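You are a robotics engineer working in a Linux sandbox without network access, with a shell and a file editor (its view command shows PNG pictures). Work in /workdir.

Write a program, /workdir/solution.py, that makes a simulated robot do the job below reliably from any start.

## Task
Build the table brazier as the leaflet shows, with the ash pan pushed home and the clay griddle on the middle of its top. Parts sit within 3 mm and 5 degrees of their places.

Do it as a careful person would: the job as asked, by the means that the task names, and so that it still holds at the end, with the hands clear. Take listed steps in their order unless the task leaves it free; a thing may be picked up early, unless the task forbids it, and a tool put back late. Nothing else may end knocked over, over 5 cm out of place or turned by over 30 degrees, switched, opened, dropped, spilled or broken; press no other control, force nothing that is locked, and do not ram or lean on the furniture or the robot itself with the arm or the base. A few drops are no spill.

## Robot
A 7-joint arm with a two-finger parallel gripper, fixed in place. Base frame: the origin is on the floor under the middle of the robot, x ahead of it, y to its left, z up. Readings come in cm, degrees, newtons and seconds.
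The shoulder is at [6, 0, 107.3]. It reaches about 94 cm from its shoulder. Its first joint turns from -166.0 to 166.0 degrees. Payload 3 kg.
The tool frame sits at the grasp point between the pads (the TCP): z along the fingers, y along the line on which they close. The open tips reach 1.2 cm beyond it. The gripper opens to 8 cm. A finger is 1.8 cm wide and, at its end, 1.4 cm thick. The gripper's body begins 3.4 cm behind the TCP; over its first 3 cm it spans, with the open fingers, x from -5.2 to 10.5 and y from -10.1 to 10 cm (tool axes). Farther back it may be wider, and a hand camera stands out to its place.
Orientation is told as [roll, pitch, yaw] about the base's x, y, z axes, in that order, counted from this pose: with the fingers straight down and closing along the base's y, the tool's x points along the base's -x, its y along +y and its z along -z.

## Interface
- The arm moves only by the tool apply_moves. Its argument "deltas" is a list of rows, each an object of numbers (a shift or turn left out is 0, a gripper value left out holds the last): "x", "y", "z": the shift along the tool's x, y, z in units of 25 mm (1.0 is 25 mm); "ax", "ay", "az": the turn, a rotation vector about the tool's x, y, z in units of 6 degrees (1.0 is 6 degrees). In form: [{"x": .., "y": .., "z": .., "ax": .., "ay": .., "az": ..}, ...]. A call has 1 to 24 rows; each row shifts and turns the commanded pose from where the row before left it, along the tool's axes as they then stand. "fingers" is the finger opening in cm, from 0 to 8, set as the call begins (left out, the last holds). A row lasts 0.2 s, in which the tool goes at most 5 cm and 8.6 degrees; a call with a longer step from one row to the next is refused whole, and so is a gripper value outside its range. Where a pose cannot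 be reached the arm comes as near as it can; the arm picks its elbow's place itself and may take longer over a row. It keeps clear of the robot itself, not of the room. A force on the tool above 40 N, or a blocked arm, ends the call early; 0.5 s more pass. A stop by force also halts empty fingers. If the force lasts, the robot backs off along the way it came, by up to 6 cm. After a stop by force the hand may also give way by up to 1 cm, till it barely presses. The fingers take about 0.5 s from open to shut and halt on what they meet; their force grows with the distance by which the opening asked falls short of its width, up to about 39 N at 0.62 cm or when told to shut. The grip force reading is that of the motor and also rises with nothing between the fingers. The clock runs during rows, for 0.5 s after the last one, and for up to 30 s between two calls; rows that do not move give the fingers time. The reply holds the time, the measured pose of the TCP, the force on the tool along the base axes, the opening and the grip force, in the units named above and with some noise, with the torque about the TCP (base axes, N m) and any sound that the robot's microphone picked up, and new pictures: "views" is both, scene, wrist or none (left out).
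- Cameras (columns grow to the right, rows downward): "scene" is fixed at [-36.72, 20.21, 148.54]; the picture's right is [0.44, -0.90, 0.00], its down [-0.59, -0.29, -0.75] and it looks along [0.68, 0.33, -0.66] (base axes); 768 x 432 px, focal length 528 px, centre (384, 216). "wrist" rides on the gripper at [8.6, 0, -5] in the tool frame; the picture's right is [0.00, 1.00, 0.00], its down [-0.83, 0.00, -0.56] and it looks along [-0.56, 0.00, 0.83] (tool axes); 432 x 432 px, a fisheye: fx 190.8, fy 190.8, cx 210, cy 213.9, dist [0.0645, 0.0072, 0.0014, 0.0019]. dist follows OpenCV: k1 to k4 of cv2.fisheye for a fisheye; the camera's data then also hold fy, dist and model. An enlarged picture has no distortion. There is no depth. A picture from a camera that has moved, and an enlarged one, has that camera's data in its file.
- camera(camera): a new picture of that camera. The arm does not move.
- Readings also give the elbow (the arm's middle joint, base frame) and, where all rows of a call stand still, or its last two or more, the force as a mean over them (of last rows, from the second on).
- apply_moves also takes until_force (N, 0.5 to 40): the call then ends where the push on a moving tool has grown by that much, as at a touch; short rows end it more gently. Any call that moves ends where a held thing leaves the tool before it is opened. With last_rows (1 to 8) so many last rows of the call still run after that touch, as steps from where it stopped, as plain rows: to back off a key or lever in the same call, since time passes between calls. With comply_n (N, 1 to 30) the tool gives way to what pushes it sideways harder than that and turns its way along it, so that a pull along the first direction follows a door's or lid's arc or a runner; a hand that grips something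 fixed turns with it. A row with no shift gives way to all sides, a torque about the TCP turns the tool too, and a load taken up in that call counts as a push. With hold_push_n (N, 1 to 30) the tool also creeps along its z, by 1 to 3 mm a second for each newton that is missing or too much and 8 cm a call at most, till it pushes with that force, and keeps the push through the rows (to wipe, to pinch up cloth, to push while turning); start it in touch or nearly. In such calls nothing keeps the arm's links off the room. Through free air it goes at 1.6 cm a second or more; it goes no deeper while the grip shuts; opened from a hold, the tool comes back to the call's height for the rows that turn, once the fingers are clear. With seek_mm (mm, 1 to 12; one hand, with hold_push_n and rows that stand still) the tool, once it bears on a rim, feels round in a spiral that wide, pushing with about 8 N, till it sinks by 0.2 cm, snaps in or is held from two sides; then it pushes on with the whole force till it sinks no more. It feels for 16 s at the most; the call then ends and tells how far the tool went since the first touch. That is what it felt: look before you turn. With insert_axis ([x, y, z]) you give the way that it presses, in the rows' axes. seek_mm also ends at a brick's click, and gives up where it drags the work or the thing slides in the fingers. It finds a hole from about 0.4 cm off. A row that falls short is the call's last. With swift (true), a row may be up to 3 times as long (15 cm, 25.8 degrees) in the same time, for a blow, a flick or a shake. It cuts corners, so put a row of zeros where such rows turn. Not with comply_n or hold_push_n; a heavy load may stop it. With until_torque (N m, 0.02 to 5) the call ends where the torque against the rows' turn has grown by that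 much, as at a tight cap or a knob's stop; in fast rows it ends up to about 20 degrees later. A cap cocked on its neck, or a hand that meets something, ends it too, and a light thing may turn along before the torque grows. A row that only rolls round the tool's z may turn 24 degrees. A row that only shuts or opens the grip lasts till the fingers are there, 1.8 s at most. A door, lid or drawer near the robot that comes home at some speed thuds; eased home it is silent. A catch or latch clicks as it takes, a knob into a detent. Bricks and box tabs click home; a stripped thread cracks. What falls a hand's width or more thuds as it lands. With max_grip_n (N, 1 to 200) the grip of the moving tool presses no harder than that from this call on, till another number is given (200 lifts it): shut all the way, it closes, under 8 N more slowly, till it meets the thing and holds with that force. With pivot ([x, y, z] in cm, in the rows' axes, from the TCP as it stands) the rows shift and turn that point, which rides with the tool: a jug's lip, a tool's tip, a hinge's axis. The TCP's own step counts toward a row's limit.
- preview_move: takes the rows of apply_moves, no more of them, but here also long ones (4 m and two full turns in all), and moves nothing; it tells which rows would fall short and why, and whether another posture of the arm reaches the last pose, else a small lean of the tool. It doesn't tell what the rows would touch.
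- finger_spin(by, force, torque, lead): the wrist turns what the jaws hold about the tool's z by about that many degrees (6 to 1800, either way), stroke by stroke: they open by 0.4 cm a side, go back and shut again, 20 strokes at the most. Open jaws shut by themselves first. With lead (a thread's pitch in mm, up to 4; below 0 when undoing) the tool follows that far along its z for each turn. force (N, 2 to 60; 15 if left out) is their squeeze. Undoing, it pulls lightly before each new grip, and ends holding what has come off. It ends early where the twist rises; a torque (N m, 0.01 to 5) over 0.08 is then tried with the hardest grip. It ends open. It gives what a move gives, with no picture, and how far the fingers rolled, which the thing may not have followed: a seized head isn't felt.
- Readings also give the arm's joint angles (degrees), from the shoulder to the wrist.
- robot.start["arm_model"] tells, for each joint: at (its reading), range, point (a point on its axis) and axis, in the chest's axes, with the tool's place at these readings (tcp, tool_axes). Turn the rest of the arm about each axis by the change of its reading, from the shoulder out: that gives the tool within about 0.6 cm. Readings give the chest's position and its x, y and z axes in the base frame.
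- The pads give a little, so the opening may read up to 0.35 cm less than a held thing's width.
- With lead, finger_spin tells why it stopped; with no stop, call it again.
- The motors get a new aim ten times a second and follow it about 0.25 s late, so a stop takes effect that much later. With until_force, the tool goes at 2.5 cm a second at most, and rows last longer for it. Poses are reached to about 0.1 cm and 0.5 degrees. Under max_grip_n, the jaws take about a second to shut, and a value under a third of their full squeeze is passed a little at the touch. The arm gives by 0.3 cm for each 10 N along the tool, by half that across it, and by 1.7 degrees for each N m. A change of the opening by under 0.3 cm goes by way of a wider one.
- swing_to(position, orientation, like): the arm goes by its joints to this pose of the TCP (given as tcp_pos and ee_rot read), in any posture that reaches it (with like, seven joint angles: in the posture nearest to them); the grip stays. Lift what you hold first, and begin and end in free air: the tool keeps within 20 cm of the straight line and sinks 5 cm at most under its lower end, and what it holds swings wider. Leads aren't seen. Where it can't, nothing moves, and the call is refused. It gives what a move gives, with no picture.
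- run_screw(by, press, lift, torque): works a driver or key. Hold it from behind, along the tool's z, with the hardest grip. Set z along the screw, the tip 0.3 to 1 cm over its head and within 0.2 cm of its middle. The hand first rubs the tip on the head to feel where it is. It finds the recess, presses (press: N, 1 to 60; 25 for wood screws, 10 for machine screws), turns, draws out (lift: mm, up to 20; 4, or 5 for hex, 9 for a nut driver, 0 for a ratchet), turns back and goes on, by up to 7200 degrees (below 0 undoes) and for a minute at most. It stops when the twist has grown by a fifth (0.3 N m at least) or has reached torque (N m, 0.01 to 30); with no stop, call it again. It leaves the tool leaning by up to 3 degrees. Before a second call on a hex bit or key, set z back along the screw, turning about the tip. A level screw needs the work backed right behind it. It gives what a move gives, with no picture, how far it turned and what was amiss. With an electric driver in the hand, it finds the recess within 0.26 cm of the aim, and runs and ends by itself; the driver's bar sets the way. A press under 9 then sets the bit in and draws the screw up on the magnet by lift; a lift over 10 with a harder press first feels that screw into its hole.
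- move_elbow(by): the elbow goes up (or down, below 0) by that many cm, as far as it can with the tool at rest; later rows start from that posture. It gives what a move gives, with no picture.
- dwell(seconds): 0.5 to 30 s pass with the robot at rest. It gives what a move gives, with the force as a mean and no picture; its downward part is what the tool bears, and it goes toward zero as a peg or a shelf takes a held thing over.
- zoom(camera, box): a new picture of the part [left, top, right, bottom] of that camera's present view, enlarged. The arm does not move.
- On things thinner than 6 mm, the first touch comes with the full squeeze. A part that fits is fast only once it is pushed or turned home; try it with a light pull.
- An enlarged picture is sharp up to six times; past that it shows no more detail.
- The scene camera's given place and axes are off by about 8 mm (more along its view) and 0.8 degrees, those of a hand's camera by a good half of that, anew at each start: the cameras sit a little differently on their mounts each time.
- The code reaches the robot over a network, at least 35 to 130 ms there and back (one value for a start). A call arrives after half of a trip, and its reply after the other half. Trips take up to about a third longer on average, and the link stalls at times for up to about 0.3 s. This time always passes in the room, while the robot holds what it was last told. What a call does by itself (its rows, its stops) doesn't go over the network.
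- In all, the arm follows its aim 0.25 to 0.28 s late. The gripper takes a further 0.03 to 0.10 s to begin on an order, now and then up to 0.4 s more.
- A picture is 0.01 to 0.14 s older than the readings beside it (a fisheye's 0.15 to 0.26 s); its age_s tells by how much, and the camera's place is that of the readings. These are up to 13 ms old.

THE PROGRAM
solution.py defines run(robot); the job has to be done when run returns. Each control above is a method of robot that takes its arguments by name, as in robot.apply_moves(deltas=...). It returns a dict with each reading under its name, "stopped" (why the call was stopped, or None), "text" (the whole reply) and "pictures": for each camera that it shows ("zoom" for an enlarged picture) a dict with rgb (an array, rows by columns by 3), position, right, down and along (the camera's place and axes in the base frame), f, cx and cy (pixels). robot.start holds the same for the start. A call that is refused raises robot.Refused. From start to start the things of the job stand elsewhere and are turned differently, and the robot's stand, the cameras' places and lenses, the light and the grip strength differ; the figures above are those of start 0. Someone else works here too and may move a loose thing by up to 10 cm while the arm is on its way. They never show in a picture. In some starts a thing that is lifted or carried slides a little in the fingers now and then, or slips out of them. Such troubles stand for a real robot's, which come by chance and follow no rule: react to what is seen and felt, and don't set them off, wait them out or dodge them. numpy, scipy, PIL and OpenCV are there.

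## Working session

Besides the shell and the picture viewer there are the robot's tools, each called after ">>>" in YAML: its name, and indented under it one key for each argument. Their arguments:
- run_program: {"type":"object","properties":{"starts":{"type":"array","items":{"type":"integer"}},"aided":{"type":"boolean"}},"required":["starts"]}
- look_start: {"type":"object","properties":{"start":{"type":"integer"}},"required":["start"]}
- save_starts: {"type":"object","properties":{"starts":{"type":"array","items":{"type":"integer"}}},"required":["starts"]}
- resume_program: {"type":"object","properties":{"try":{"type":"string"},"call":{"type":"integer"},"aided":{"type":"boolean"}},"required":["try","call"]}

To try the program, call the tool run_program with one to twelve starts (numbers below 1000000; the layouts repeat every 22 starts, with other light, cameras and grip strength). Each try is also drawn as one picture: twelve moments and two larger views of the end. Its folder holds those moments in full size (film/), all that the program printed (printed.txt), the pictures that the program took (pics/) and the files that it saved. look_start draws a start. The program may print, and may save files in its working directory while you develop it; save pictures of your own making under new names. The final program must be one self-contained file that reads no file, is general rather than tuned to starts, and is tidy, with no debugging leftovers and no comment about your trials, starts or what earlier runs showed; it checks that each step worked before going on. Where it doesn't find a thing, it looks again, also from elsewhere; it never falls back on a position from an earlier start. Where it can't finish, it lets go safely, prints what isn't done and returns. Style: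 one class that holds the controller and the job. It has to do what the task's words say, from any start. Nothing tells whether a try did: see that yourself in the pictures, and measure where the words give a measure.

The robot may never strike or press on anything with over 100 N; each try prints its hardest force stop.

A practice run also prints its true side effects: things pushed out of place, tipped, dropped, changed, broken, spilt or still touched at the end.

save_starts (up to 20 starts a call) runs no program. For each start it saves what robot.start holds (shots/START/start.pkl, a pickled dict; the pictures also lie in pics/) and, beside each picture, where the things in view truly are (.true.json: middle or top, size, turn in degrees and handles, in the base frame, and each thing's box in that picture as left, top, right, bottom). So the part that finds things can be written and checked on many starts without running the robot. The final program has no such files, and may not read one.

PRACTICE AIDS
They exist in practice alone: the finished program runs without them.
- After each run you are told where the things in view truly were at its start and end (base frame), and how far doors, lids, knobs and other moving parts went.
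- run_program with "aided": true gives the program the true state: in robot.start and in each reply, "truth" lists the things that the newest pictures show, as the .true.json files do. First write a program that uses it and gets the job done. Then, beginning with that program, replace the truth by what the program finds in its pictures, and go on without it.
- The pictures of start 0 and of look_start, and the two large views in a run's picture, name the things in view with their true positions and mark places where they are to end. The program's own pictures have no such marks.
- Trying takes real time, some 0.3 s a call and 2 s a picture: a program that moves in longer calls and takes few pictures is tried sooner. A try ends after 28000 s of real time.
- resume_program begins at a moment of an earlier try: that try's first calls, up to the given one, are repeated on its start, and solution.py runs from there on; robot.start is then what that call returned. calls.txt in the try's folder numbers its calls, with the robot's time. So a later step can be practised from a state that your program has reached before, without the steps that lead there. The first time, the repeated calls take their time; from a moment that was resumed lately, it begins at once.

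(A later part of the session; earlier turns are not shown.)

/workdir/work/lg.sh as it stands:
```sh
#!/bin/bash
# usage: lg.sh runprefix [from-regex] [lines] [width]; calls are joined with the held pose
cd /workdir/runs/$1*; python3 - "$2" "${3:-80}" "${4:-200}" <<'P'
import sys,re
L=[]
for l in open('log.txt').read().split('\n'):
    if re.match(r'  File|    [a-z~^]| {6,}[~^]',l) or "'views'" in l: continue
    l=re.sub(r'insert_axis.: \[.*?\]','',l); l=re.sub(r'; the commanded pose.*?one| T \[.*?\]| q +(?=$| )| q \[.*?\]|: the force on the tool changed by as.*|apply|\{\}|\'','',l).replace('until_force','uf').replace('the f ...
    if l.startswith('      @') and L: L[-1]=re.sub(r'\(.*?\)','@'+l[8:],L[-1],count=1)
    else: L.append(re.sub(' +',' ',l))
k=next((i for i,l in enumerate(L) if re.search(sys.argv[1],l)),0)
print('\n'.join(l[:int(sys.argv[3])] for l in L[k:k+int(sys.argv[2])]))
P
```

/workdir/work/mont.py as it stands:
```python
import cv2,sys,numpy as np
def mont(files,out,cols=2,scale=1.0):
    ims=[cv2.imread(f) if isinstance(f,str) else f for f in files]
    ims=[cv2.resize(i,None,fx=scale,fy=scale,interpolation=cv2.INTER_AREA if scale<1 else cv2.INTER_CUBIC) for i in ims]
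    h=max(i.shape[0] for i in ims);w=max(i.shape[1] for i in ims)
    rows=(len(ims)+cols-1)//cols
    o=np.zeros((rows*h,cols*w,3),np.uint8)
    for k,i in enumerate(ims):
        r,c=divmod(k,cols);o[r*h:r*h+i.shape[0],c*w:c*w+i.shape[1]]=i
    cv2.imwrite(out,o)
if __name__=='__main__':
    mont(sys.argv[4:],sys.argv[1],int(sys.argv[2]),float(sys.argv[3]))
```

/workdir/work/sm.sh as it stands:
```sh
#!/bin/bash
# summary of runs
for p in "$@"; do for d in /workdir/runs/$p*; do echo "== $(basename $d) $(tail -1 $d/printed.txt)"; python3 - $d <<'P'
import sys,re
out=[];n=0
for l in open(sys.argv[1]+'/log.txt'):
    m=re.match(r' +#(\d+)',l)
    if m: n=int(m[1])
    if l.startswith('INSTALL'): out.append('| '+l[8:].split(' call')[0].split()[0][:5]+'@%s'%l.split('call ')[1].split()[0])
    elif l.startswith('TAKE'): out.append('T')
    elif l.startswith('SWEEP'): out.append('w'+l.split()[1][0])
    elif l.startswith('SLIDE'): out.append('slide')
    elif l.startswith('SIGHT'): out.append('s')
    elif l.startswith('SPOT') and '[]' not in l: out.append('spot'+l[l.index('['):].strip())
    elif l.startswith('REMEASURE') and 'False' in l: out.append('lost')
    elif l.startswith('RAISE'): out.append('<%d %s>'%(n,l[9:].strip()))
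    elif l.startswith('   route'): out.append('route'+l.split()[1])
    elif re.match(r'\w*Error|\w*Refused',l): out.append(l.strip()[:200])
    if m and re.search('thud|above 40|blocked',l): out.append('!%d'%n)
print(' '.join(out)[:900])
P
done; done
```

>>> run_program:
  starts: [512,513,514,515,516,517,518,519,520,521,522,523]

```text
start 512: the program ran to its end; ended at 663 s after 337 calls; force stops 0; side effects: none; picture: runs/062_start512/film.png
truly, at the start (base frame, cm): pierced wall middle [51.8, 37.6, 79.3], turned -7.0 degrees; handle wall middle [65.8, 49.1, 75.5], turned -162.0 degrees; handle wall middle [51.4, 52.7, 75.6], turned 128.0 degrees; draught wall middle [51.4, 34.3, 79.3], turned -7.0 degrees; ash pan middle [70.3, 34.0, 75.7], turned -28.0 degrees; fire grate middle [69.3, 62.4, 75.5], turned 69.0 degrees; pot frame middle [11.0, 57.5, 75.0], turned 0.0 degrees; clay griddle middle [11.5, 38.1, 75.5], turned 166.0 degrees; brazier base middle [33.5, 44.1, 79.9], turned 0.0 degrees; brazier leaflet middle [36.5, 75.4, 87.3], turned 0.0 degrees; wall rack middle [52.1, 40.3, 75.1], turned -7.0 degrees; ring bracket middle [-11.1, 47.6, 75.7], turned 4.0 degrees
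truly, at the end (base frame, cm): handle wall middle [40.2, 45.6, 80.3], turned -90.0 degrees; draught wall middle [33.5, 38.8, 80.3], turned 0.0 degrees; ash pan middle [33.4, 43.3, 77.5], turned 0.0 degrees; fire grate middle [33.5, 45.5, 81.1], turned 0.0 degrees; pot frame middle [33.5, 45.5, 85.9], turned 0.0 degrees; clay griddle middle [33.5, 45.6, 88.5], turned -179.0 degrees; brazier base middle [33.5, 44.1, 79.9], turned 0.0 degrees; wall rack middle [51.9, 40.4, 75.1], turned -6.0 degrees; brazier leaflet middle [36.5, 75.4, 87.3], turned 0.0 degrees
calls 337 t 662.5 real 1058 cpu 138

start 513: the program ran to its end; ended at 573 s after 265 calls; force stops 0; side effects: none; picture: runs/062_start513/film.png
truly, at the start (base frame, cm): pierced wall middle [48.1, 34.1, 79.3], turned -2.0 degrees; handle wall middle [45.5, 57.2, 75.5], turned -50.0 degrees; handle wall middle [48.3, 41.9, 79.3], turned -2.0 degrees; draught wall middle [48.0, 30.8, 79.3], turned -2.0 degrees; ash pan middle [63.4, 39.7, 75.7], turned -1.0 degrees; fire grate middle [62.6, 58.2, 75.5], turned 82.0 degrees; pot frame middle [6.0, 57.5, 75.0], turned 0.0 degrees; clay griddle middle [8.0, 39.0, 75.5], turned 20.0 degrees; brazier base middle [28.5, 44.1, 79.9], turned 0.0 degrees; wall rack middle [48.2, 36.9, 75.1], turned -2.0 degrees; brazier leaflet middle [31.5, 75.4, 87.3], turned 0.0 degrees
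truly, at the end (base frame, cm): handle wall middle [21.7, 45.5, 80.3], turned 90.0 degrees; handle wall middle [35.2, 45.6, 80.3], turned -90.0 degrees; draught wall middle [28.6, 39.0, 80.3], turned 0.0 degrees; ash pan middle [28.4, 43.4, 77.5], turned 0.0 degrees; fire grate middle [28.4, 45.6, 81.1], turned 0.0 degrees; pot frame middle [28.4, 45.5, 85.9], turned 0.0 degrees; clay griddle middle [28.3, 45.6, 88.5], turned 1.0 degrees; brazier base middle [28.5, 44.1, 79.9], turned 0.0 degrees; brazier leaflet middle [31.5, 75.4, 87.3], turned 0.0 degrees; wall rack middle [48.2, 36.7, 75.1], turned -2.0 degrees
calls 265 t 572.9 real 970 cpu 137

start 514: the program ran to its end; ended at 710 s after 273 calls; force stops 0; side effects: none; picture: runs/062_start514/film.png
truly, at the start (base frame, cm): pierced wall middle [46.6, 36.6, 79.3], turned 2.0 degrees; handle wall middle [42.8, 56.8, 75.9], turned 88.0 degrees; handle wall middle [48.7, 52.0, 76.0], turned -111.0 degrees; draught wall middle [46.8, 33.3, 79.3], turned 2.0 degrees; ash pan middle [64.5, 46.7, 75.7], turned 12.0 degrees; fire grate middle [63.3, 64.9, 75.5], turned 92.0 degrees; pot frame middle [6.2, 55.9, 75.0], turned 178.0 degrees; clay griddle middle [8.0, 37.1, 75.5], turned 175.0 degrees; brazier base middle [28.5, 44.1, 79.9], turned 0.0 degrees; wall rack middle [46.5, 39.4, 75.1], turned 2.0 degrees; brazier leaflet middle [31.5, 75.4, 87.3], turned 0.0 degrees
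truly, at the end (base frame, cm): pierced wall middle [28.4, 52.0, 80.3], turned 0.0 degrees; handle wall middle [42.5, 55.3, 75.5], turned 78.0 degrees; handle wall middle [48.8, 50.6, 76.0], turned -114.0 degrees; draught wall middle [47.1, 32.6, 79.3], turned 1.0 degrees; ash pan middle [64.5, 46.7, 75.7], turned 12.0 degrees; fire grate middle [63.3, 64.9, 75.5], turned 92.0 degrees; pot frame middle [6.2, 55.9, 75.0], turned 178.0 degrees; clay griddle middle [8.0, 37.1, 75.5], turned 175.0 degrees; wall rack middle [47.0, 38.6, 75.1], turned 1.0 degrees; brazier base middle [28.5, 44.2, 79.9], turned 0.0 degrees; brazier leaflet middle [31.5, 75.4, 87.3], turned 0.0 degrees
Not done: handle wall, handle wall, draught wall, ash pan, grate, pot frame, griddle
calls 273 t 709.6 real 1085 cpu 248

start 515: the program ran to its end; ended at 679 s after 324 calls; force stops 0; side effects: none; picture: runs/062_start515/film.png
truly, at the start (base frame, cm): pierced wall middle [41.3, 39.5, 79.3], turned 1.0 degrees; handle wall middle [40.9, 59.4, 75.5], turned 157.0 degrees; handle wall middle [41.3, 47.4, 79.3], turned 1.0 degrees; draught wall middle [41.4, 36.2, 79.3], turned 1.0 degrees; ash pan middle [58.5, 45.9, 75.7], turned 10.0 degrees; fire grate middle [59.1, 63.5, 75.5], turned 9.0 degrees; pot frame middle [1.0, 62.5, 75.0], turned 0.0 degrees; clay griddle middle [4.8, 43.1, 75.5], turned 87.0 degrees; wall rack middle [41.3, 42.3, 75.1], turned 1.0 degrees
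truly, at the end (base frame, cm): handle wall middle [30.3, 50.5, 80.3], turned -90.0 degrees; draught wall middle [23.6, 44.0, 80.3], turned 0.0 degrees; ash pan middle [23.7, 48.4, 77.5], turned 0.0 degrees; pot frame middle [23.5, 50.4, 85.9], turned 0.0 degrees; clay griddle middle [23.5, 50.4, 88.5], turned -179.0 degrees; brazier base middle [23.6, 49.1, 79.9], turned 0.0 degrees; wall rack middle [41.3, 42.3, 75.1], turned 1.0 degrees; brazier leaflet middle [26.5, 80.4, 87.3], turned 0.0 degrees
calls 324 t 679.3 real 1102 cpu 162

start 516: the program ran to its end; ended at 179 s after 99 calls; force stops 0; side effects: none; picture: runs/062_start516/film.png
truly, at the start (base frame, cm): pierced wall middle [54.8, 1.5, 79.3], turned -34.0 degrees; handle wall middle [75.9, 11.4, 75.5], turned 148.0 degrees; handle wall middle [59.2, 8.0, 79.3], turned -34.0 degrees; draught wall middle [52.9, -1.2, 79.3], turned -34.0 degrees; ash pan middle [70.1, -6.2, 75.7], turned -45.0 degrees; fire grate middle [92.7, 16.0, 75.5], turned -52.0 degrees; pot frame middle [41.4, 47.0, 75.0], turned -45.0 degrees; clay griddle middle [25.8, 35.6, 75.5], turned -122.0 degrees; brazier base middle [47.8, 21.7, 79.9], turned -45.0 degrees; ring bracket middle [18.7, 55.7, 75.7], turned -41.0 degrees; hinge fork middle [11.9, 48.2, 76.8], turned -45.0 degrees; brazier leaflet middle [72.3, 41.5, 87.3], turned -45.0 degrees; column sleeve middle [6.0, 55.5, 77.7], turned -45.0 degrees
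truly, at the end (base frame, cm): pierced wall middle [54.8, 1.5, 79.3], turned -34.0 degrees; handle wall middle [75.9, 11.4, 75.5], turned 148.0 degrees; handle wall middle [59.2, 8.0, 79.3], turned -34.0 degrees; draught wall middle [52.9, -1.2, 79.3], turned -34.0 degrees; ash pan middle [70.1, -6.2, 75.7], turned -45.0 degrees; fire grate middle [92.7, 16.0, 75.5], turned -52.0 degrees; pot frame middle [41.4, 47.0, 75.0], turned -45.0 degrees; clay griddle middle [25.8, 35.6, 75.5], turned -122.0 degrees; brazier base middle [47.8, 21.7, 79.9], turned -45.0 degrees; wall rack middle [56.4, 3.8, 75.1], turned -34.0 degrees; brazier leaflet middle [72.3, 41.5, 87.3], turned -45.0 degrees
Not done: pierced wall, handle wall, handle wall, draught wall, ash pan, grate, pot frame, griddle
calls 99 t 179.4 real 303 cpu 33

start 517: the program ran to its end; ended at 698 s after 350 calls; force stops 0; side effects: none; picture: runs/062_start517/film.png
truly, at the start (base frame, cm): pierced wall middle [52.1, 34.1, 79.3], turned -3.0 degrees; handle wall middle [52.3, 37.4, 79.3], turned -3.0 degrees; handle wall middle [53.0, 56.4, 75.5], turned 153.0 degrees; draught wall middle [51.9, 30.8, 79.3], turned -3.0 degrees; ash pan middle [68.2, 36.7, 75.7], turned 169.0 degrees; fire grate middle [70.0, 58.6, 75.5], turned 15.0 degrees; pot frame middle [13.1, 56.8, 75.0], turned -5.0 degrees; clay griddle middle [9.9, 35.7, 75.5], turned -25.0 degrees; wall rack middle [52.3, 36.9, 75.1], turned -3.0 degrees
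truly, at the end (base frame, cm): handle wall middle [40.2, 45.5, 80.3], turned -90.0 degrees; handle wall middle [26.8, 45.4, 80.3], turned 90.0 degrees; draught wall middle [33.6, 39.0, 80.3], turned 0.0 degrees; ash pan middle [33.5, 43.4, 77.5], turned 0.0 degrees; fire grate middle [33.5, 45.6, 81.1], turned 0.0 degrees; pot frame middle [33.5, 45.5, 85.9], turned 0.0 degrees; clay griddle middle [33.5, 45.5, 88.5], turned 1.0 degrees; brazier base middle [33.5, 44.1, 79.9], turned 0.0 degrees; wall rack middle [52.3, 36.9, 75.1], turned -3.0 degrees; brazier leaflet middle [36.5, 75.4, 87.3], turned 0.0 degrees
calls 350 t 698.4 real 1108 cpu 168

start 518: the program ran to its end; ended at 621 s after 305 calls; force stops 0; side effects: none; picture: runs/062_start518/film.png
truly, at the start (base frame, cm): pierced wall middle [42.0, 34.8, 79.3], turned 4.0 degrees; handle wall middle [41.7, 54.6, 75.5], turned -169.0 degrees; handle wall middle [41.5, 42.6, 79.3], turned 4.0 degrees; draught wall middle [42.2, 31.5, 79.3], turned 4.0 degrees; ash pan middle [58.9, 38.5, 75.7], turned -25.0 degrees; fire grate middle [58.0, 60.3, 75.5], turned 84.0 degrees; pot frame middle [0.0, 56.8, 75.0], turned -5.0 degrees; clay griddle middle [2.5, 34.5, 75.5], turned 110.0 degrees; hinge fork middle [-20.7, 37.5, 76.8], turned 0.0 degrees; ring bracket middle [-21.1, 47.6, 75.7], turned 4.0 degrees; column sleeve middle [-30.0, 38.5, 77.7], turned 0.0 degrees; brazier base middle [23.5, 44.1, 79.9], turned 0.0 degrees
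truly, at the end (base frame, cm): handle wall middle [16.7, 45.5, 80.3], turned 90.0 degrees; handle wall middle [30.2, 45.5, 80.3], turned -90.0 degrees; draught wall middle [23.5, 39.0, 80.3], turned 0.0 degrees; ash pan middle [23.5, 43.4, 77.5], turned 0.0 degrees; fire grate middle [23.5, 45.5, 81.1], turned 0.0 degrees; pot frame middle [23.6, 45.5, 85.9], turned 0.0 degrees; clay griddle middle [23.5, 45.6, 88.5], turned -179.0 degrees; brazier base middle [23.5, 44.1, 79.9], turned 0.0 degrees; wall rack middle [41.8, 37.6, 75.1], turned 4.0 degrees; brazier leaflet middle [25.4, 76.0, 87.3], turned -1.0 degrees
calls 305 t 621.0 real 997 cpu 137

start 519: the program ran to its end; ended at 510 s after 239 calls; force stops 0; side effects: none; picture: runs/062_start519/film.png
truly, at the start (base frame, cm): pierced wall middle [48.6, 39.4, 79.3], turned -3.0 degrees; handle wall middle [48.8, 42.6, 79.3], turned -3.0 degrees; handle wall middle [49.0, 47.2, 79.3], turned -3.0 degrees; draught wall middle [48.5, 36.1, 79.3], turned -3.0 degrees; ash pan middle [64.9, 47.0, 75.7], turned -8.0 degrees; fire grate middle [48.1, 60.4, 75.5], turned 82.0 degrees; pot frame middle [6.0, 62.5, 75.0], turned 0.0 degrees; clay griddle middle [8.0, 44.0, 75.5], turned 20.0 degrees; brazier base middle [28.5, 49.1, 79.9], turned 0.0 degrees; wall rack middle [48.8, 42.2, 75.1], turned -3.0 degrees
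truly, at the end (base frame, cm): pierced wall middle [28.6, 57.1, 80.3], turned 0.0 degrees; handle wall middle [35.3, 50.6, 80.3], turned -90.0 degrees; handle wall middle [21.8, 50.5, 80.3], turned 90.0 degrees; draught wall middle [28.4, 43.9, 80.3], turned 0.0 degrees; ash pan middle [28.6, 48.4, 77.5], turned 0.0 degrees; fire grate middle [28.5, 50.5, 81.1], turned 0.0 degrees; pot frame middle [28.5, 50.5, 85.9], turned 0.0 degrees; clay griddle middle [28.6, 50.4, 88.5], turned 1.0 degrees; brazier base middle [28.5, 49.1, 79.9], turned 0.0 degrees; brazier leaflet middle [31.5, 80.4, 87.3], turned 0.0 degrees; wall rack middle [48.8, 42.2, 75.1], turned -2.0 degrees
calls 239 t 510.1 real 879 cpu 113

start 520: the program ran to its end; ended at 631 s after 291 calls; force stops 0; side effects: none; picture: runs/062_start520/film.png
truly, at the start (base frame, cm): pierced wall middle [56.9, 37.0, 79.3], turned -6.0 degrees; handle wall middle [57.2, 40.3, 79.3], turned -6.0 degrees; handle wall middle [40.7, 58.7, 75.5], turned -179.0 degrees; draught wall middle [56.6, 33.7, 79.3], turned -6.0 degrees; ash pan middle [72.3, 37.3, 75.7], turned 177.0 degrees; fire grate middle [60.1, 57.7, 75.5], turned 2.0 degrees; pot frame middle [11.0, 57.5, 75.0], turned 0.0 degrees; clay griddle middle [13.0, 39.0, 75.5], turned 20.0 degrees; brazier base middle [33.5, 44.1, 79.9], turned 0.0 degrees
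truly, at the end (base frame, cm): handle wall middle [40.2, 45.4, 80.3], turned -90.0 degrees; handle wall middle [26.6, 45.6, 80.3], turned 90.0 degrees; draught wall middle [33.4, 39.0, 80.3], turned 0.0 degrees; ash pan middle [33.4, 43.4, 77.5], turned 0.0 degrees; fire grate middle [33.5, 45.5, 81.1], turned 0.0 degrees; pot frame middle [33.5, 45.6, 85.9], turned 0.0 degrees; clay griddle middle [33.5, 45.5, 88.5], turned 1.0 degrees; brazier base middle [33.5, 44.1, 79.9], turned 0.0 degrees; brazier leaflet middle [36.5, 75.4, 87.3], turned 0.0 degrees; wall rack middle [57.2, 39.7, 75.1], turned -5.0 degrees
calls 291 t 631.1 real 1019 cpu 141

start 521: the program ran to its end; ended at 703 s after 317 calls; force stops 2, the hardest at 40 N; side effects: none; picture: runs/062_start521/film.png
truly, at the start (base frame, cm): pierced wall middle [58.3, 7.0, 79.3], turned -52.0 degrees; handle wall middle [60.9, 9.0, 79.3], turned -52.0 degrees; handle wall middle [76.1, 12.3, 75.5], turned -45.0 degrees; draught wall middle [55.7, 5.0, 79.3], turned -52.0 degrees; ash pan middle [72.2, -6.4, 75.7], turned -41.0 degrees; fire grate middle [91.9, 16.7, 75.5], turned -114.0 degrees; pot frame middle [44.9, 50.6, 75.0], turned -45.0 degrees; clay griddle middle [33.3, 35.6, 75.5], turned -25.0 degrees; brazier base middle [51.4, 25.2, 79.9], turned -45.0 degrees; brazier leaflet middle [75.6, 45.2, 87.3], turned -45.0 degrees; wall rack middle [60.5, 8.7, 75.1], turned -52.0 degrees
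truly, at the end (base frame, cm): handle wall middle [57.1, 21.3, 80.3], turned -135.0 degrees; handle wall middle [47.6, 31.0, 80.3], turned 45.0 degrees; draught wall middle [47.7, 21.5, 80.3], turned -45.0 degrees; ash pan middle [50.9, 24.7, 77.5], turned -45.0 degrees; fire grate middle [52.4, 26.1, 81.1], turned -45.0 degrees; pot frame middle [52.4, 26.2, 85.9], turned -45.0 degrees; clay griddle middle [52.3, 26.3, 88.5], turned -46.0 degrees; brazier base middle [51.4, 25.2, 79.9], turned -45.0 degrees; wall rack middle [60.4, 8.6, 75.1], turned -52.0 degrees; brazier leaflet middle [75.6, 45.2, 87.3], turned -45.0 degrees
calls 317 t 702.9 real 1083 cpu 170

start 522: the program ran to its end; ended at 631 s after 292 calls; force stops 0; side effects: none; picture: runs/062_start522/film.png
truly, at the start (base frame, cm): pierced wall middle [58.9, 5.3, 79.3], turned -35.0 degrees; handle wall middle [60.8, 7.9, 79.3], turned -35.0 degrees; handle wall middle [70.1, 20.1, 75.5], turned -99.0 degrees; draught wall middle [57.0, 2.5, 79.3], turned -35.0 degrees; ash pan middle [72.1, -3.8, 75.7], turned -39.0 degrees; fire grate middle [87.5, 13.4, 75.5], turned -68.0 degrees; pot frame middle [42.8, 52.2, 75.0], turned -44.0 degrees; clay griddle middle [29.5, 34.3, 75.5], turned 22.0 degrees; wall rack middle [60.5, 7.5, 75.1], turned -35.0 degrees; brazier base middle [51.4, 25.2, 79.9], turned -45.0 degrees
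truly, at the end (base frame, cm): handle wall middle [47.6, 31.0, 80.3], turned 45.0 degrees; draught wall middle [47.7, 21.6, 80.3], turned -45.0 degrees; ash pan middle [50.8, 24.8, 77.5], turned -45.0 degrees; fire grate middle [52.3, 26.2, 81.1], turned -45.0 degrees; pot frame middle [52.3, 26.2, 85.9], turned -45.0 degrees; clay griddle middle [52.4, 26.1, 88.5], turned -45.0 degrees; brazier base middle [51.4, 25.2, 79.9], turned -45.0 degrees; wall rack middle [60.3, 7.2, 75.1], turned -35.0 degrees; brazier leaflet middle [75.6, 45.2, 87.3], turned -45.0 degrees
calls 292 t 631.0 real 1037 cpu 150

start 523: the program ran to its end; ended at 729 s after 351 calls; force stops 0; side effects: none; picture: runs/062_start523/film.png
truly, at the start (base frame, cm): pierced wall middle [47.7, 42.0, 79.3], turned -8.0 degrees; handle wall middle [48.2, 45.2, 79.3], turned -8.0 degrees; handle wall middle [42.0, 58.6, 75.5], turned -98.0 degrees; draught wall middle [47.3, 38.7, 79.3], turned -8.0 degrees; ash pan middle [65.6, 45.0, 75.7], turned 7.0 degrees; fire grate middle [61.9, 68.2, 75.5], turned 96.0 degrees; pot frame middle [1.7, 63.0, 75.0], turned -4.0 degrees; clay griddle middle [5.6, 43.0, 75.5], turned -88.0 degrees; brazier base middle [28.5, 49.1, 79.9], turned 0.0 degrees; wall rack middle [48.1, 44.7, 75.1], turned -8.0 degrees
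truly, at the end (base frame, cm): handle wall middle [35.3, 50.6, 80.3], turned -90.0 degrees; handle wall middle [21.7, 50.5, 80.3], turned 90.0 degrees; draught wall middle [28.6, 44.0, 80.3], turned 0.0 degrees; ash pan middle [28.6, 48.5, 77.5], turned 0.0 degrees; fire grate middle [28.4, 50.6, 81.1], turned 180.0 degrees; pot frame middle [28.5, 50.4, 85.9], turned 0.0 degrees; clay griddle middle [28.5, 50.5, 88.5], turned 179.0 degrees; brazier base middle [28.5, 49.2, 79.9], turned 0.0 degrees; wall rack middle [48.1, 44.7, 75.1], turned -8.0 degrees; brazier leaflet middle [31.5, 80.4, 87.3], turned 0.0 degrees
calls 351 t 728.7 real 1110 cpu 169
```

```bash
cd /workdir; work/sm.sh 062
```

```text
== 062_start512 calls 337 t 662.5 real 1058 cpu 138
| pierc@20 T s wF s wT | handl@62 T route-0.2 s s T s wT | handl@125 T s s wT | draug@166 T s wT | ash@198 T s s | grate@236 slide slide T s s | pot@287 T s s | gridd@313 T s s
== 062_start513 calls 265 t 572.9 real 970 cpu 137
| pierc@20 T s wT | handl@53 T s wT | handl@81 slide T s route-0.2 s | draug@123 T s | ash@149 T s s | grate@184 T s s | pot@210 T s s s | gridd@241 T s s
== 062_start514 calls 273 t 709.6 real 1085 cpu 248
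| pierc@20 T s | handl@46 T <56 take the handle wall slipped out of the fingers> slide lost T <86 take something came up with the handle wall> lost T <106 take the handle wall slipped out of the fingers> slide lost T <136 take something came up with the handle wall> lost slide lost T <170 take something came up with the handle wall> lost T <191 take the handle wall slipped out of the fingers> slide lost T <219 take the handle wall slipped out of the fingers> lost lost T <238 take something came up with the handle wall> lost lost T <262 take something came up with the handle wall>
== 062_start515 calls 324 t 679.3 real 1102 cpu 162
| pierc@20 T s | handl@45 T <56 take something came up with the handle wall> T s wT | handl@102 T s s wT | draug@153 T s wT | ash@183 T s s | grate@217 slide slide T s s | pot@268 T s s s | gridd@298 T s s
== 062_start516 calls 99 t 179.4 real 303 cpu 33
<13 calibrate the base could not be measured> <28 calibrate the base could not be measured> <41 calibrate the base is nowhere to be seen> <55 calibrate the base could not be measured> <68 calibrate the base is nowhere to be seen> <82 calibrate the base could not be measured> <97 calibrate the base could not be measured>
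== 062_start517 calls 350 t 698.4 real 1108 cpu 168
| pierc@20 T s wT | handl@50 T s wT | handl@77 T s s wT | draug@110 T s | ash@135 T s T s s | grate@189 slide slide slide slide T s s | pot@273 T s s | gridd@301 T s <314 travel the griddle slipped out of the fingers> T s s
== 062_start518 calls 305 t 621.0 real 997 cpu 137
| pierc@20 T s | handl@49 T s wT | handl@78 slide T s route-0.2 s | draug@125 T s wT | ash@154 T lost <159 take the ash pan is no longer where it was> T s T s s | grate@229 T s s | pot@256 T s s | gridd@282 T s s
== 062_start519 calls 239 t 510.1 real 879 cpu 113
| pierc@20 T s wT | handl@46 T s wT | handl@74 T s wT | draug@101 T s | ash@127 T s s | grate@161 T s s | pot@186 T s s | gridd@213 T s s
== 062_start520 calls 291 t 631.1 real 1019 cpu 141
| pierc@20 T s | handl@45 T s wT | handl@76 slide slide T s s | draug@132 T s | ash@157 T s T s s | grate@210 T s s | pot@241 T s s | gridd@265 T s s
== 062_start521 calls 317 t 702.9 real 1083 cpu 170
| pierc@20 T s | handl@46 T s | handl@73 T s s wT | draug@119 T s wT | ash@149 T s s | grate@185 slide T s s | pot@222 T lost <228 take the pot frame is no longer where it was> T s <247 travel the arm was stopped on its way (stopped in row 19: the force on the tool passed its limit at 40 N (the readings are from after the stop); the commanded pose is now the measured one)> T s s | gridd@290 T s s
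== 062_start522 calls 292 t 631.0 real 1037 cpu 150
| pierc@20 T s | handl@50 T s | handl@80 slide T s s wT | draug@125 T s | ash@150 T lost <155 take the ash pan is no longer where it was> T s s | grate@198 slide lost lost T s s | pot@242 T s s | gridd@266 T s s
== 062_start523 calls 351 t 728.7 real 1110 cpu 169
| pierc@20 T s wT | handl@48 T s | handl@74 slide T s route-0.2 s | draug@118 T s | ash@155 T s s route-0.7 | grate@190 route-0.7 slide route-0.7 slide T s s s | pot@251 T s s s s | gridd@298 T lost <303 take the griddle is no longer where it was> T s <321 travel the griddle slipped out of the fingers> T s s
```

```bash
cd /workdir/work; ./lg.sh 062_start516 '' 30 170; ls ../runs/062_start516/pics | head -20; cat show.sh; ./show.sh 062_start516 'pics/0[01]*wrist.png' 4 0.7
```

```text
 #1 t2.2 8 {fingers: 8.0} (51.13 21.49 112.32 | 0.0 0.0 25.7) F [-0.3, 0.3, -0.1] w 8.01 0.1 
 #3 t7.8 12 (1.56 -0.85 22.78 | -0.2 -3.0 153.0) F [-0.5, 0.3, 0.0] w 8.01 0.1 
 #6 t11.7 12 (1.33 4.30 21.28 | 0.3 19.9 72.7) F [0.6, 0.0, -0.5] w 8.01 0.1 
 #9 t14.6 6 (-2.48 -7.40 23.87 | -0.2 -17.1 73.0) F [-0.6, -0.9, 0.4] w 8.01 0.0
 #12 t18.6 12 (-1.84 0.45 22.87 | 0.2 -2.9 -7.6) F [0.0, 0.4, 0.5] w 8.01 0.0 
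RAISE in calibrate the base could not be measured
PRINT the base could not be measured
 #15 t22.1 5 {uf: 10, fingers: 8.0} (-2.00 0.53 26.82 | 0.2 -2.9 -7.3) F [-0.1, 0.8, 1.0] w 8.01 0.1
 #16 t25.0 11 {fingers: 8.0} (2.41 1.03 38.24 | -0.1 -0.1 70.8) F [0.2, -0.7, -0.8] w 8.01 0.1 
 #18 t30.4 12 (1.66 -0.77 22.78 | 0.2 -2.8 152.5) F [0.2, -0.2, 0.2] w 8.01 0.1 
 #21 t34.3 12 (1.23 4.22 21.21 | 0.3 19.8 72.7) F [-0.2, 0.3, 0.7] w 8.01 0.1 
 #24 t37.0 6 (-2.37 -7.38 23.97 | 0.1 -17.4 72.3) F [0.4, -0.8, -0.2] w 8.01 0.0
 #27 t40.9 12 (-2.11 0.31 22.82 | 0.2 -3.1 -7.4) F [0.2, 0.5, 0.7] w 8.01 0.0 
RAISE in calibrate the base could not be measured
PRINT the base could not be measured
 #30 t44.5 6 {uf: 10, fingers: 8.0} (-2.06 0.19 26.85 | 0.2 -3.1 -7.3) F [-0.2, -0.4, 0.7] w 8.01 0.1
 #31 t47.4 11 {fingers: 8.0} (2.30 0.94 38.30 | -0.3 -0.1 70.4) F [-0.3, -0.2, -1.0] w 8.01 0.1 
 #33 t52.4 7 {fingers: 8.0} (24.28 -7.06 38.40 | 0.3 0.3 45.5) F [1.5, 0.5, 0.3] w 8.01 0.1 
 #35 t58.2 13 {fingers: 8.0} (-18.78 -1.15 38.26 | -0.2 -0.0 95.1) F [0.6, -0.1, -0.4] w 8.01 0.0 
 #37 t64.9 18 {fingers: 8.0} (33.72 -32.91 38.14 | 0.3 -0.1 15.4) F [0.1, -1.0, 0.6] w 8.01 0.0 
 #39 t73.0 24 {fingers: 8.0} (-41.47 -4.05 38.50 | -0.4 -0.0 122.9) F [-0.2, 0.1, 0.1] w 8.01 0.1 
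 #40 t73.8 1 {fingers: 8.0} (-43.15 -5.14 38.37 | -0.4 0.1 125.2) F [0.0, 0.0, 0.2] w 8.01 0.0
RAISE in calibrate the base is nowhere to be seen
PRINT the base is nowhere to be seen
 #42 t78.2 5 {uf: 10, fingers: 8.0} (-43.14 -5.06 42.47 | -0.3 0.1 125.2) F [0.2, 0.2, -0.2] w 8.01 0.0
 #43 t81.5 13 {fingers: 8.0} (2.23 1.18 38.36 | 0.3 0.1 70.4) F [0.3, 0.4, 0.4] w 8.01 0.1 
 #45 t87.3 12 (1.59 -0.92 22.55 | -0.0 -3.0 152.6) F [-0.4, -0.2, -0.6] w 8.01 0.0 
 #48 t91.3 12 (1.41 4.34 21.20 | 0.2 19.8 72.6) F [0.3, 0.1, -0.7] w 8.01 0.0 
 #51 t94.0 6 (-2.33 -7.22 23.98 | 0.0 -17.2 72.5) F [-1.1, 0.3, -0.7] w 8.01 0.1
 #54 t97.9 12 (-1.91 0.22 22.77 | -0.1 -3.1 -7.7) F [0.8, 0.2, 0.2] w 8.01 0.1 
000_scene.json
000_scene.png
000_wrist.json
000_wrist.png
002_wrist.json
002_wrist.png
005_wrist.json
005_wrist.png
006_zoom.json
006_zoom.png
008_wrist.json
008_wrist.png
009_zoom.json
009_zoom.png
012_wrist.json
012_wrist.png
013_zoom.json
013_zoom.png
015_wrist.json
015_wrist.png
#!/bin/bash
# usage: show.sh run glob cols scale
cd /workdir/runs/$1*; python3 /workdir/work/mont.py /workdir/work/m1.png ${3:-2} ${4:-0.5} $2
```

View /workdir/work/m1.png

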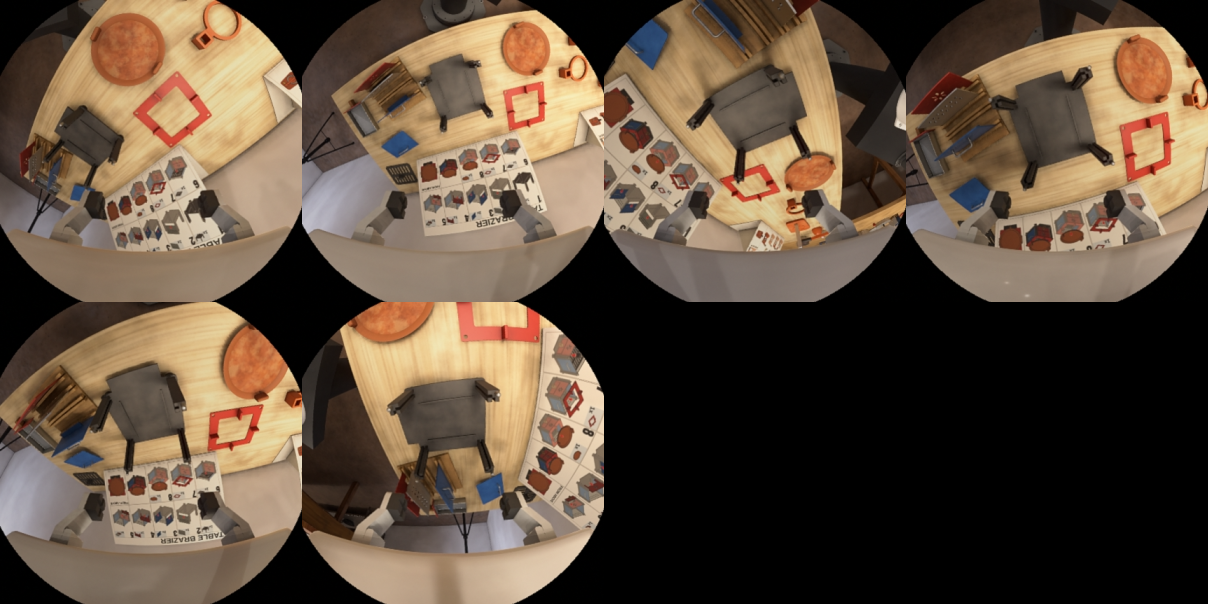

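```bash
cd /workdir; cat src/d_vision.py | sed -n 1,215p; cat work/dev.py; cat runs/062_start516/pics/005_wrist.json | head -c 700
```

```text
# ---------------------------------------------------------------- pictures

def ramp(value, none, full):
    return np.clip((value - none) / (full - none), 0, 1)


def tint_maps(rgb):
    """For each tint, how well the colours go with it, from 0 to 1."""
    logs = np.log(rgb + 6.0)
    red, yellow = logs[..., 0] - logs[..., 1], logs[..., 1] - logs[..., 2]
    light = rgb.mean(-1)
    grey = ramp(red, 0.30, 0.18) * ramp(red, -0.25, -0.12) * ramp(yellow, 0.24, 0.14)
    maps = {ANY: np.ones_like(red),
            BLUE: ramp(-red - yellow, 0.05, 0.35),
            RED: ramp(red - yellow, 0.15, 0.4) * ramp(red, 0.3, 0.55),
            CLAY: ramp(red, 0.30, 0.42) * ramp(red - yellow, 0.65, 0.45) * ramp(red - yellow, -0.15, 0.0),
            IRON: grey * ramp(light, 165, 125),
            GREY: grey,
            BROWN: ramp(red, 0.18, 0.28) * ramp(red - yellow, -0.08, 0.02) * ramp(light, 160, 125),
            METAL: np.maximum(grey, 0.35),
            PAPER: ramp(yellow, 0.19, 0.12) * ramp(np.abs(red), 0.25, 0.15) * ramp(light, 120, 160),
            SHINE: ramp(np.abs(yellow), 0.24, 0.14) * ramp(red, 0.25, 0.15) * ramp(light, 105, 150)}
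    return np.stack([maps[tint] for tint in sorted(maps)], -1).astype(np.float32)


def project(view, points):
    """Pixels of points that are given in the camera's frame."""
    x, y, z = np.moveaxis(points, -1, 0)
    if view.dist is None:
        scale = view.f / np.maximum(z, 1e-3)
    else:
        radius = np.maximum(np.hypot(x, y), 1e-9)
        angle = np.arctan2(radius, z)
        scale = view.f * angle * np.polyval([*view.dist[::-1], 1], angle * angle) / radius
    return np.stack([view.cx + scale * x, view.cy + scale * y], -1)


def in_picture(view, points, pixels, margin):
    height, width = view.rgb.shape[:2]
    u, v = np.moveaxis(pixels, -1, 0)
    inside = (u > margin) & (v > margin) & (u < width - margin - 1) & (v < height - margin - 1)
    return inside & (points[..., 2] > view.cone * np.linalg.norm(points, axis=-1))


def sample(image, pixels):
    pixels = pixels.astype(np.float32)
    return cv2.remap(image, pixels[..., 0], pixels[..., 1], cv2.INTER_LINEAR,
                     borderMode=cv2.BORDER_REPLICATE)


def crossed(boxes, eye, points):
    """For each point and box: does the box stand between the point and the eye?"""
    ray = (eye - points).astype(np.float32)
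    ray[np.abs(ray) < 1e-6] = 1e-6
    enter, leave = np.float32(0.004), np.float32(1)
    for axis in range(3):
        a, b = ((boxes[:, side, axis].astype(np.float32) - points[:, axis, None].astype(np.float32))
                / ray[:, axis, None] for side in (0, 1))
        enter, leave = np.maximum(enter, np.minimum(a, b)), np.minimum(leave, np.maximum(a, b))
    return enter < leave


def hidden(points, eye, screens):
    """Which points the screens (pairs of pose and boxes) hide from the eye."""
    result = np.zeros(len(points), bool)
    for pose, boxes in screens:
        back = inverse(pose)
        result |= crossed(boxes, carry(back, eye), carry(back, points)).any(1)
    return result


def outline(view, camera, part, pose, screens):
    """The points of a part that make up its outline in a view: numbers, pixels, outward normals, pixels per cm."""
    to_camera = inverse(camera) @ pose
    eye = inverse(to_camera)[:3, 3]
    sight = eye - part.points
    faces = (np.sum(sight * part.first, 1) > 0) != (np.sum(sight * part.second, 1) > 0)
    index = np.flatnonzero(faces)
    points = carry(to_camera, part.points[index])
    index = index[in_picture(view, points, project(view, points), 4)]
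    covered = crossed(part.boxes, eye, part.points[index]) & (part.owners[index, None] != part.box_owners)
    index = index[~covered.any(1)]
    index = index[~hidden(carry(pose, part.points[index]), camera[:3, 3], screens)]
    points = part.points[index]
    pixels = project(view, carry(to_camera, points))
    along = project(view, carry(to_camera, points + 0.02 * part.tangents[index])) - pixels
    normals = unit(along[:, ::-1] * (1, -1))
    out = np.cross(part.tangents[index], unit(sight[index]))
    out *= np.sign(np.sum(out * (part.first[index] + part.second[index]), 1))[:, None]
    step = np.sum((project(view, carry(to_camera, points + 0.02 * unit(out))) - pixels) * normals, 1)
    return index, pixels, normals * np.sign(step)[:, None], np.maximum(np.abs(step) / 0.02, 1e-3)


def find_edges(view, pixels, normals, tints, reach):
    """Looks across an outline for the step from the part's tint to another.

    Gives each step's offset along the normal (pixels) and how clear it is (0 to 1).
    """
    span = int(np.ceil(min(reach.max(), 60))) + 4
    steps = np.arange(-span, span + 1.0)
    lines = pixels[:, None] + steps[None, :, None] * normals[:, None]
    side = 1.2 * (normals[:, ::-1] * (1, -1))[:, None]
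    colours = sum(sample(view.rgb, lines + k * side) for k in (-1, 0, 1)) / 3
    own = np.take_along_axis(tint_maps(colours), tints[:, None, None], 2)[..., 0]
    slope = np.linalg.norm(colours[:, 2:] - colours[:, :-2], axis=2)
    before, here, after = slope[:, 1:-3], slope[:, 2:-2], slope[:, 3:-1]
    inner = np.max([own[:, :-6], own[:, 1:-5], own[:, 2:-4] * (tints == SHINE)[:, None]], 0)
    outer = np.where((tints == ANY)[:, None], 0.5, np.minimum(own[:, 6:], own[:, 5:-1]))
    clear = here ** 2 / (here ** 2 + 18.0 ** 2) * inner * (1 - 0.6 * outer)
    clear *= (here >= before) & (here > after)
    offsets = steps[3:-3] + 0.5 * (before - after) / np.minimum(before + after - 2 * here, -1e-6)
    near = np.exp(-(steps[3:-3] / reach[:, None]) ** 2) * (np.abs(steps[3:-3]) <= reach[:, None] + 1)
    best = np.argmax(clear * near * np.sqrt(here), 1)[:, None]
    pick = lambda values: np.take_along_axis(values, best, 1)[:, 0]
    return np.clip(pick(offsets), -span, span), pick(clear * (near > 0))


def match(view, camera, part, pose, screens, reach):
    """Pairs a part's outline with the edges in a view, up to `reach` cm from it.

    Enamel mirrors at a grazing angle, so there its tint does not count.
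    """
    index, pixels, normals, scale = outline(view, camera, part, pose, screens + [view.hand])
    if len(index) < 3:
        return None
    sight = unit(carry(inverse(pose), camera[:3, 3]) - part.points[index])
    facing = np.maximum(np.sum(sight * part.first[index], 1), np.sum(sight * part.second[index], 1))
    tints = np.where((facing < 0.2) & np.isin(part.tints[index], (BLUE, RED)), ANY, part.tints[index])
    offsets, clear = find_edges(view, pixels, normals, tints, np.maximum(reach * scale, 2.5))
    return Record(index=index, pixels=pixels, normals=normals, scale=scale, offsets=offsets, clear=clear)


def support(views, part, pose, screens, evenly=False):
    """The share of a part's visible outline that lies on edges, and the number of points in that outline.

    With `evenly`, the small solids of the part count for about as much as the large ones.
    """
    found = [m for m in (match(view, view.camera, part, pose, screens, 0.1) for view in views) if m]
    if not found:
        return 0.0, 0
    hits = np.concatenate([(m.clear > 0.12) & (np.abs(m.offsets) < np.maximum(1.1, 0.06 * m.scale)) for m in found])
    owners = np.concatenate([part.owners[m.index] for m in found])
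    return float(np.average(hits, weights=1 / (np.bincount(owners)[owners] + 25) if evenly else None)), len(hits)


def fit(views, part, pose, freedom, reaches, screens, pivot=None, lens_freedom=None):
    """Moves a part until its outline lies on the edges in the views.

    `freedom` tells how far (cm, degrees) it may well be off along and about the axes of `pivot`.
    With `lens_freedom`, the camera's seat on the hand is corrected too. Gives both results.
    """
    pivot = pose if pivot is None else pivot
    spread = np.r_[freedom, np.zeros(6) if lens_freedom is None else lens_freedom]
    stiffness = 1 / np.maximum(spread * np.tile(np.repeat([1, np.pi / 180], 3), 2), 1e-6) ** 2
    local, state = inverse(pivot) @ pose, np.zeros(12)
    for reach in reaches:
        pose = pivot @ nudge(state[:6]) @ local
        square, pull = np.diag(stiffness), -stiffness * state
        for view in views:
            camera = view.camera @ nudge(state[6:])
            m = match(view, camera, part, pose, screens, reach)
            if m is None:
                continue
            world = carry(pose, part.points[m.index])
            points = carry(inverse(camera), world)
            slope = np.stack([np.sum((project(view, points + 1e-3 * axis) - m.pixels) * m.normals, 1)
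                              for axis in np.eye(3)], 1) / 1e-3
            own = slope @ camera[:3, :3].T @ pivot[:3, :3]
            own *= np.abs(own) > 0.1 * np.linalg.norm(own, axis=1, keepdims=True)      # so slight a pull is mostly blur
            lever = carry(inverse(pivot), world) - state[:3]
            rows = np.c_[own, np.cross(lever, own), -slope, -np.cross(points, slope)]
            weight = m.clear / (1 + (m.offsets / np.maximum(0.5 * reach * m.scale, 0.8)) ** 2) ** 2
            weight /= 3 + (m.scale * (0.03 + 0.4 * reach)) ** 2
            square += rows.T @ (rows * weight[:, None])
            pull += rows.T @ (weight * m.offsets)
        state += np.linalg.solve(square, pull)
    return pivot @ nudge(state[:6]) @ local, nudge(state[6:])


def filling(part):
    """Points inside a part, with their tints and their weights."""
    inside, owners = [], []
    for (low, high), owner in zip(part.boxes, part.box_owners):
        counts = np.maximum(1, np.round((high - low) / 0.7)).astype(int)
        lattice = np.stack(np.meshgrid(*[(np.arange(n) + 0.5) / n for n in counts]), -1).reshape(-1, 3)
        inside.append(low + lattice * (high - low))
        owners += [owner] * len(lattice)
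    tints = part.tints[np.searchsorted(part.owners, owners)]
    weights = np.bincount(tints)[tints] ** -0.8 * np.select([tints == ANY, tints == METAL], [0.001, 0.4], 1)
    return np.concatenate(inside), tints, weights / weights.sum()


def tinted(views, part, pose, screens):
    """How well the colours where a part should show go with its tints, from 0 to 1."""
    inside, tints, weights = (values[::3] for values in filling(part))
    unlike = tints[:, None] != part.tints[np.searchsorted(part.owners, part.box_owners)]
    points, total, seen = carry(pose, inside), 0.0, 1e-3
    for view in views:
        local, eye = carry(inverse(view.camera), points), view.camera[:3, 3]
        pixels = project(view, local)
        covered = np.any(crossed(part.boxes, carry(inverse(pose), eye), inside) & unlike, 1)
        vote = weights * in_picture(view, local, pixels, 1) * ~(covered | hidden(points, eye, screens + [view.hand]))
        total += vote @ tint_maps(sample(view.rgb, pixels[None]))[0, np.arange(len(tints)), tints]
        seen += vote.sum()
    return total / seen


def stencil(part, rest):
    """Points that should show a resting part's tints, and, weighted below zero, points that should not."""
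    inside, tints, weights = filling(part)
    inside = carry(rest, inside)
    around = (inside[:, None] + 1.1 * np.array([X, Y, -X, -Y])).reshape(-1, 3)
    free = np.ones(len(around), bool)
    for height in (-0.6, 0, 0.6):
        local = carry(inverse(rest), around + height * Z)[:, None]
import sys,pickle,glob,os
sys.path.insert(0,'/workdir/work')
from mont import mont
def load(*names):
    g={}
    src=''.join(open(f).read() for f in sorted(glob.glob('/workdir/src/*.py')) if not names or os.path.basename(f)[0] in names)
    exec(compile(src,'src','exec'),g)
    return g
{"position": [52.14, 12.58, 101.35], "right": [-0.9509, -0.3095, -0.0014], "down": [-0.2473, 0.7569, 0.605], "along": [-0.1862, 0.5756, -0.7962], "f": 190.8, "cx": 210.0, "cy": 213.9, "fy": 190.8, "dist": [0.0645, 0.0072, 0.0014, 0.0019], "model": "fisheye", "age_s": 0.176}
```

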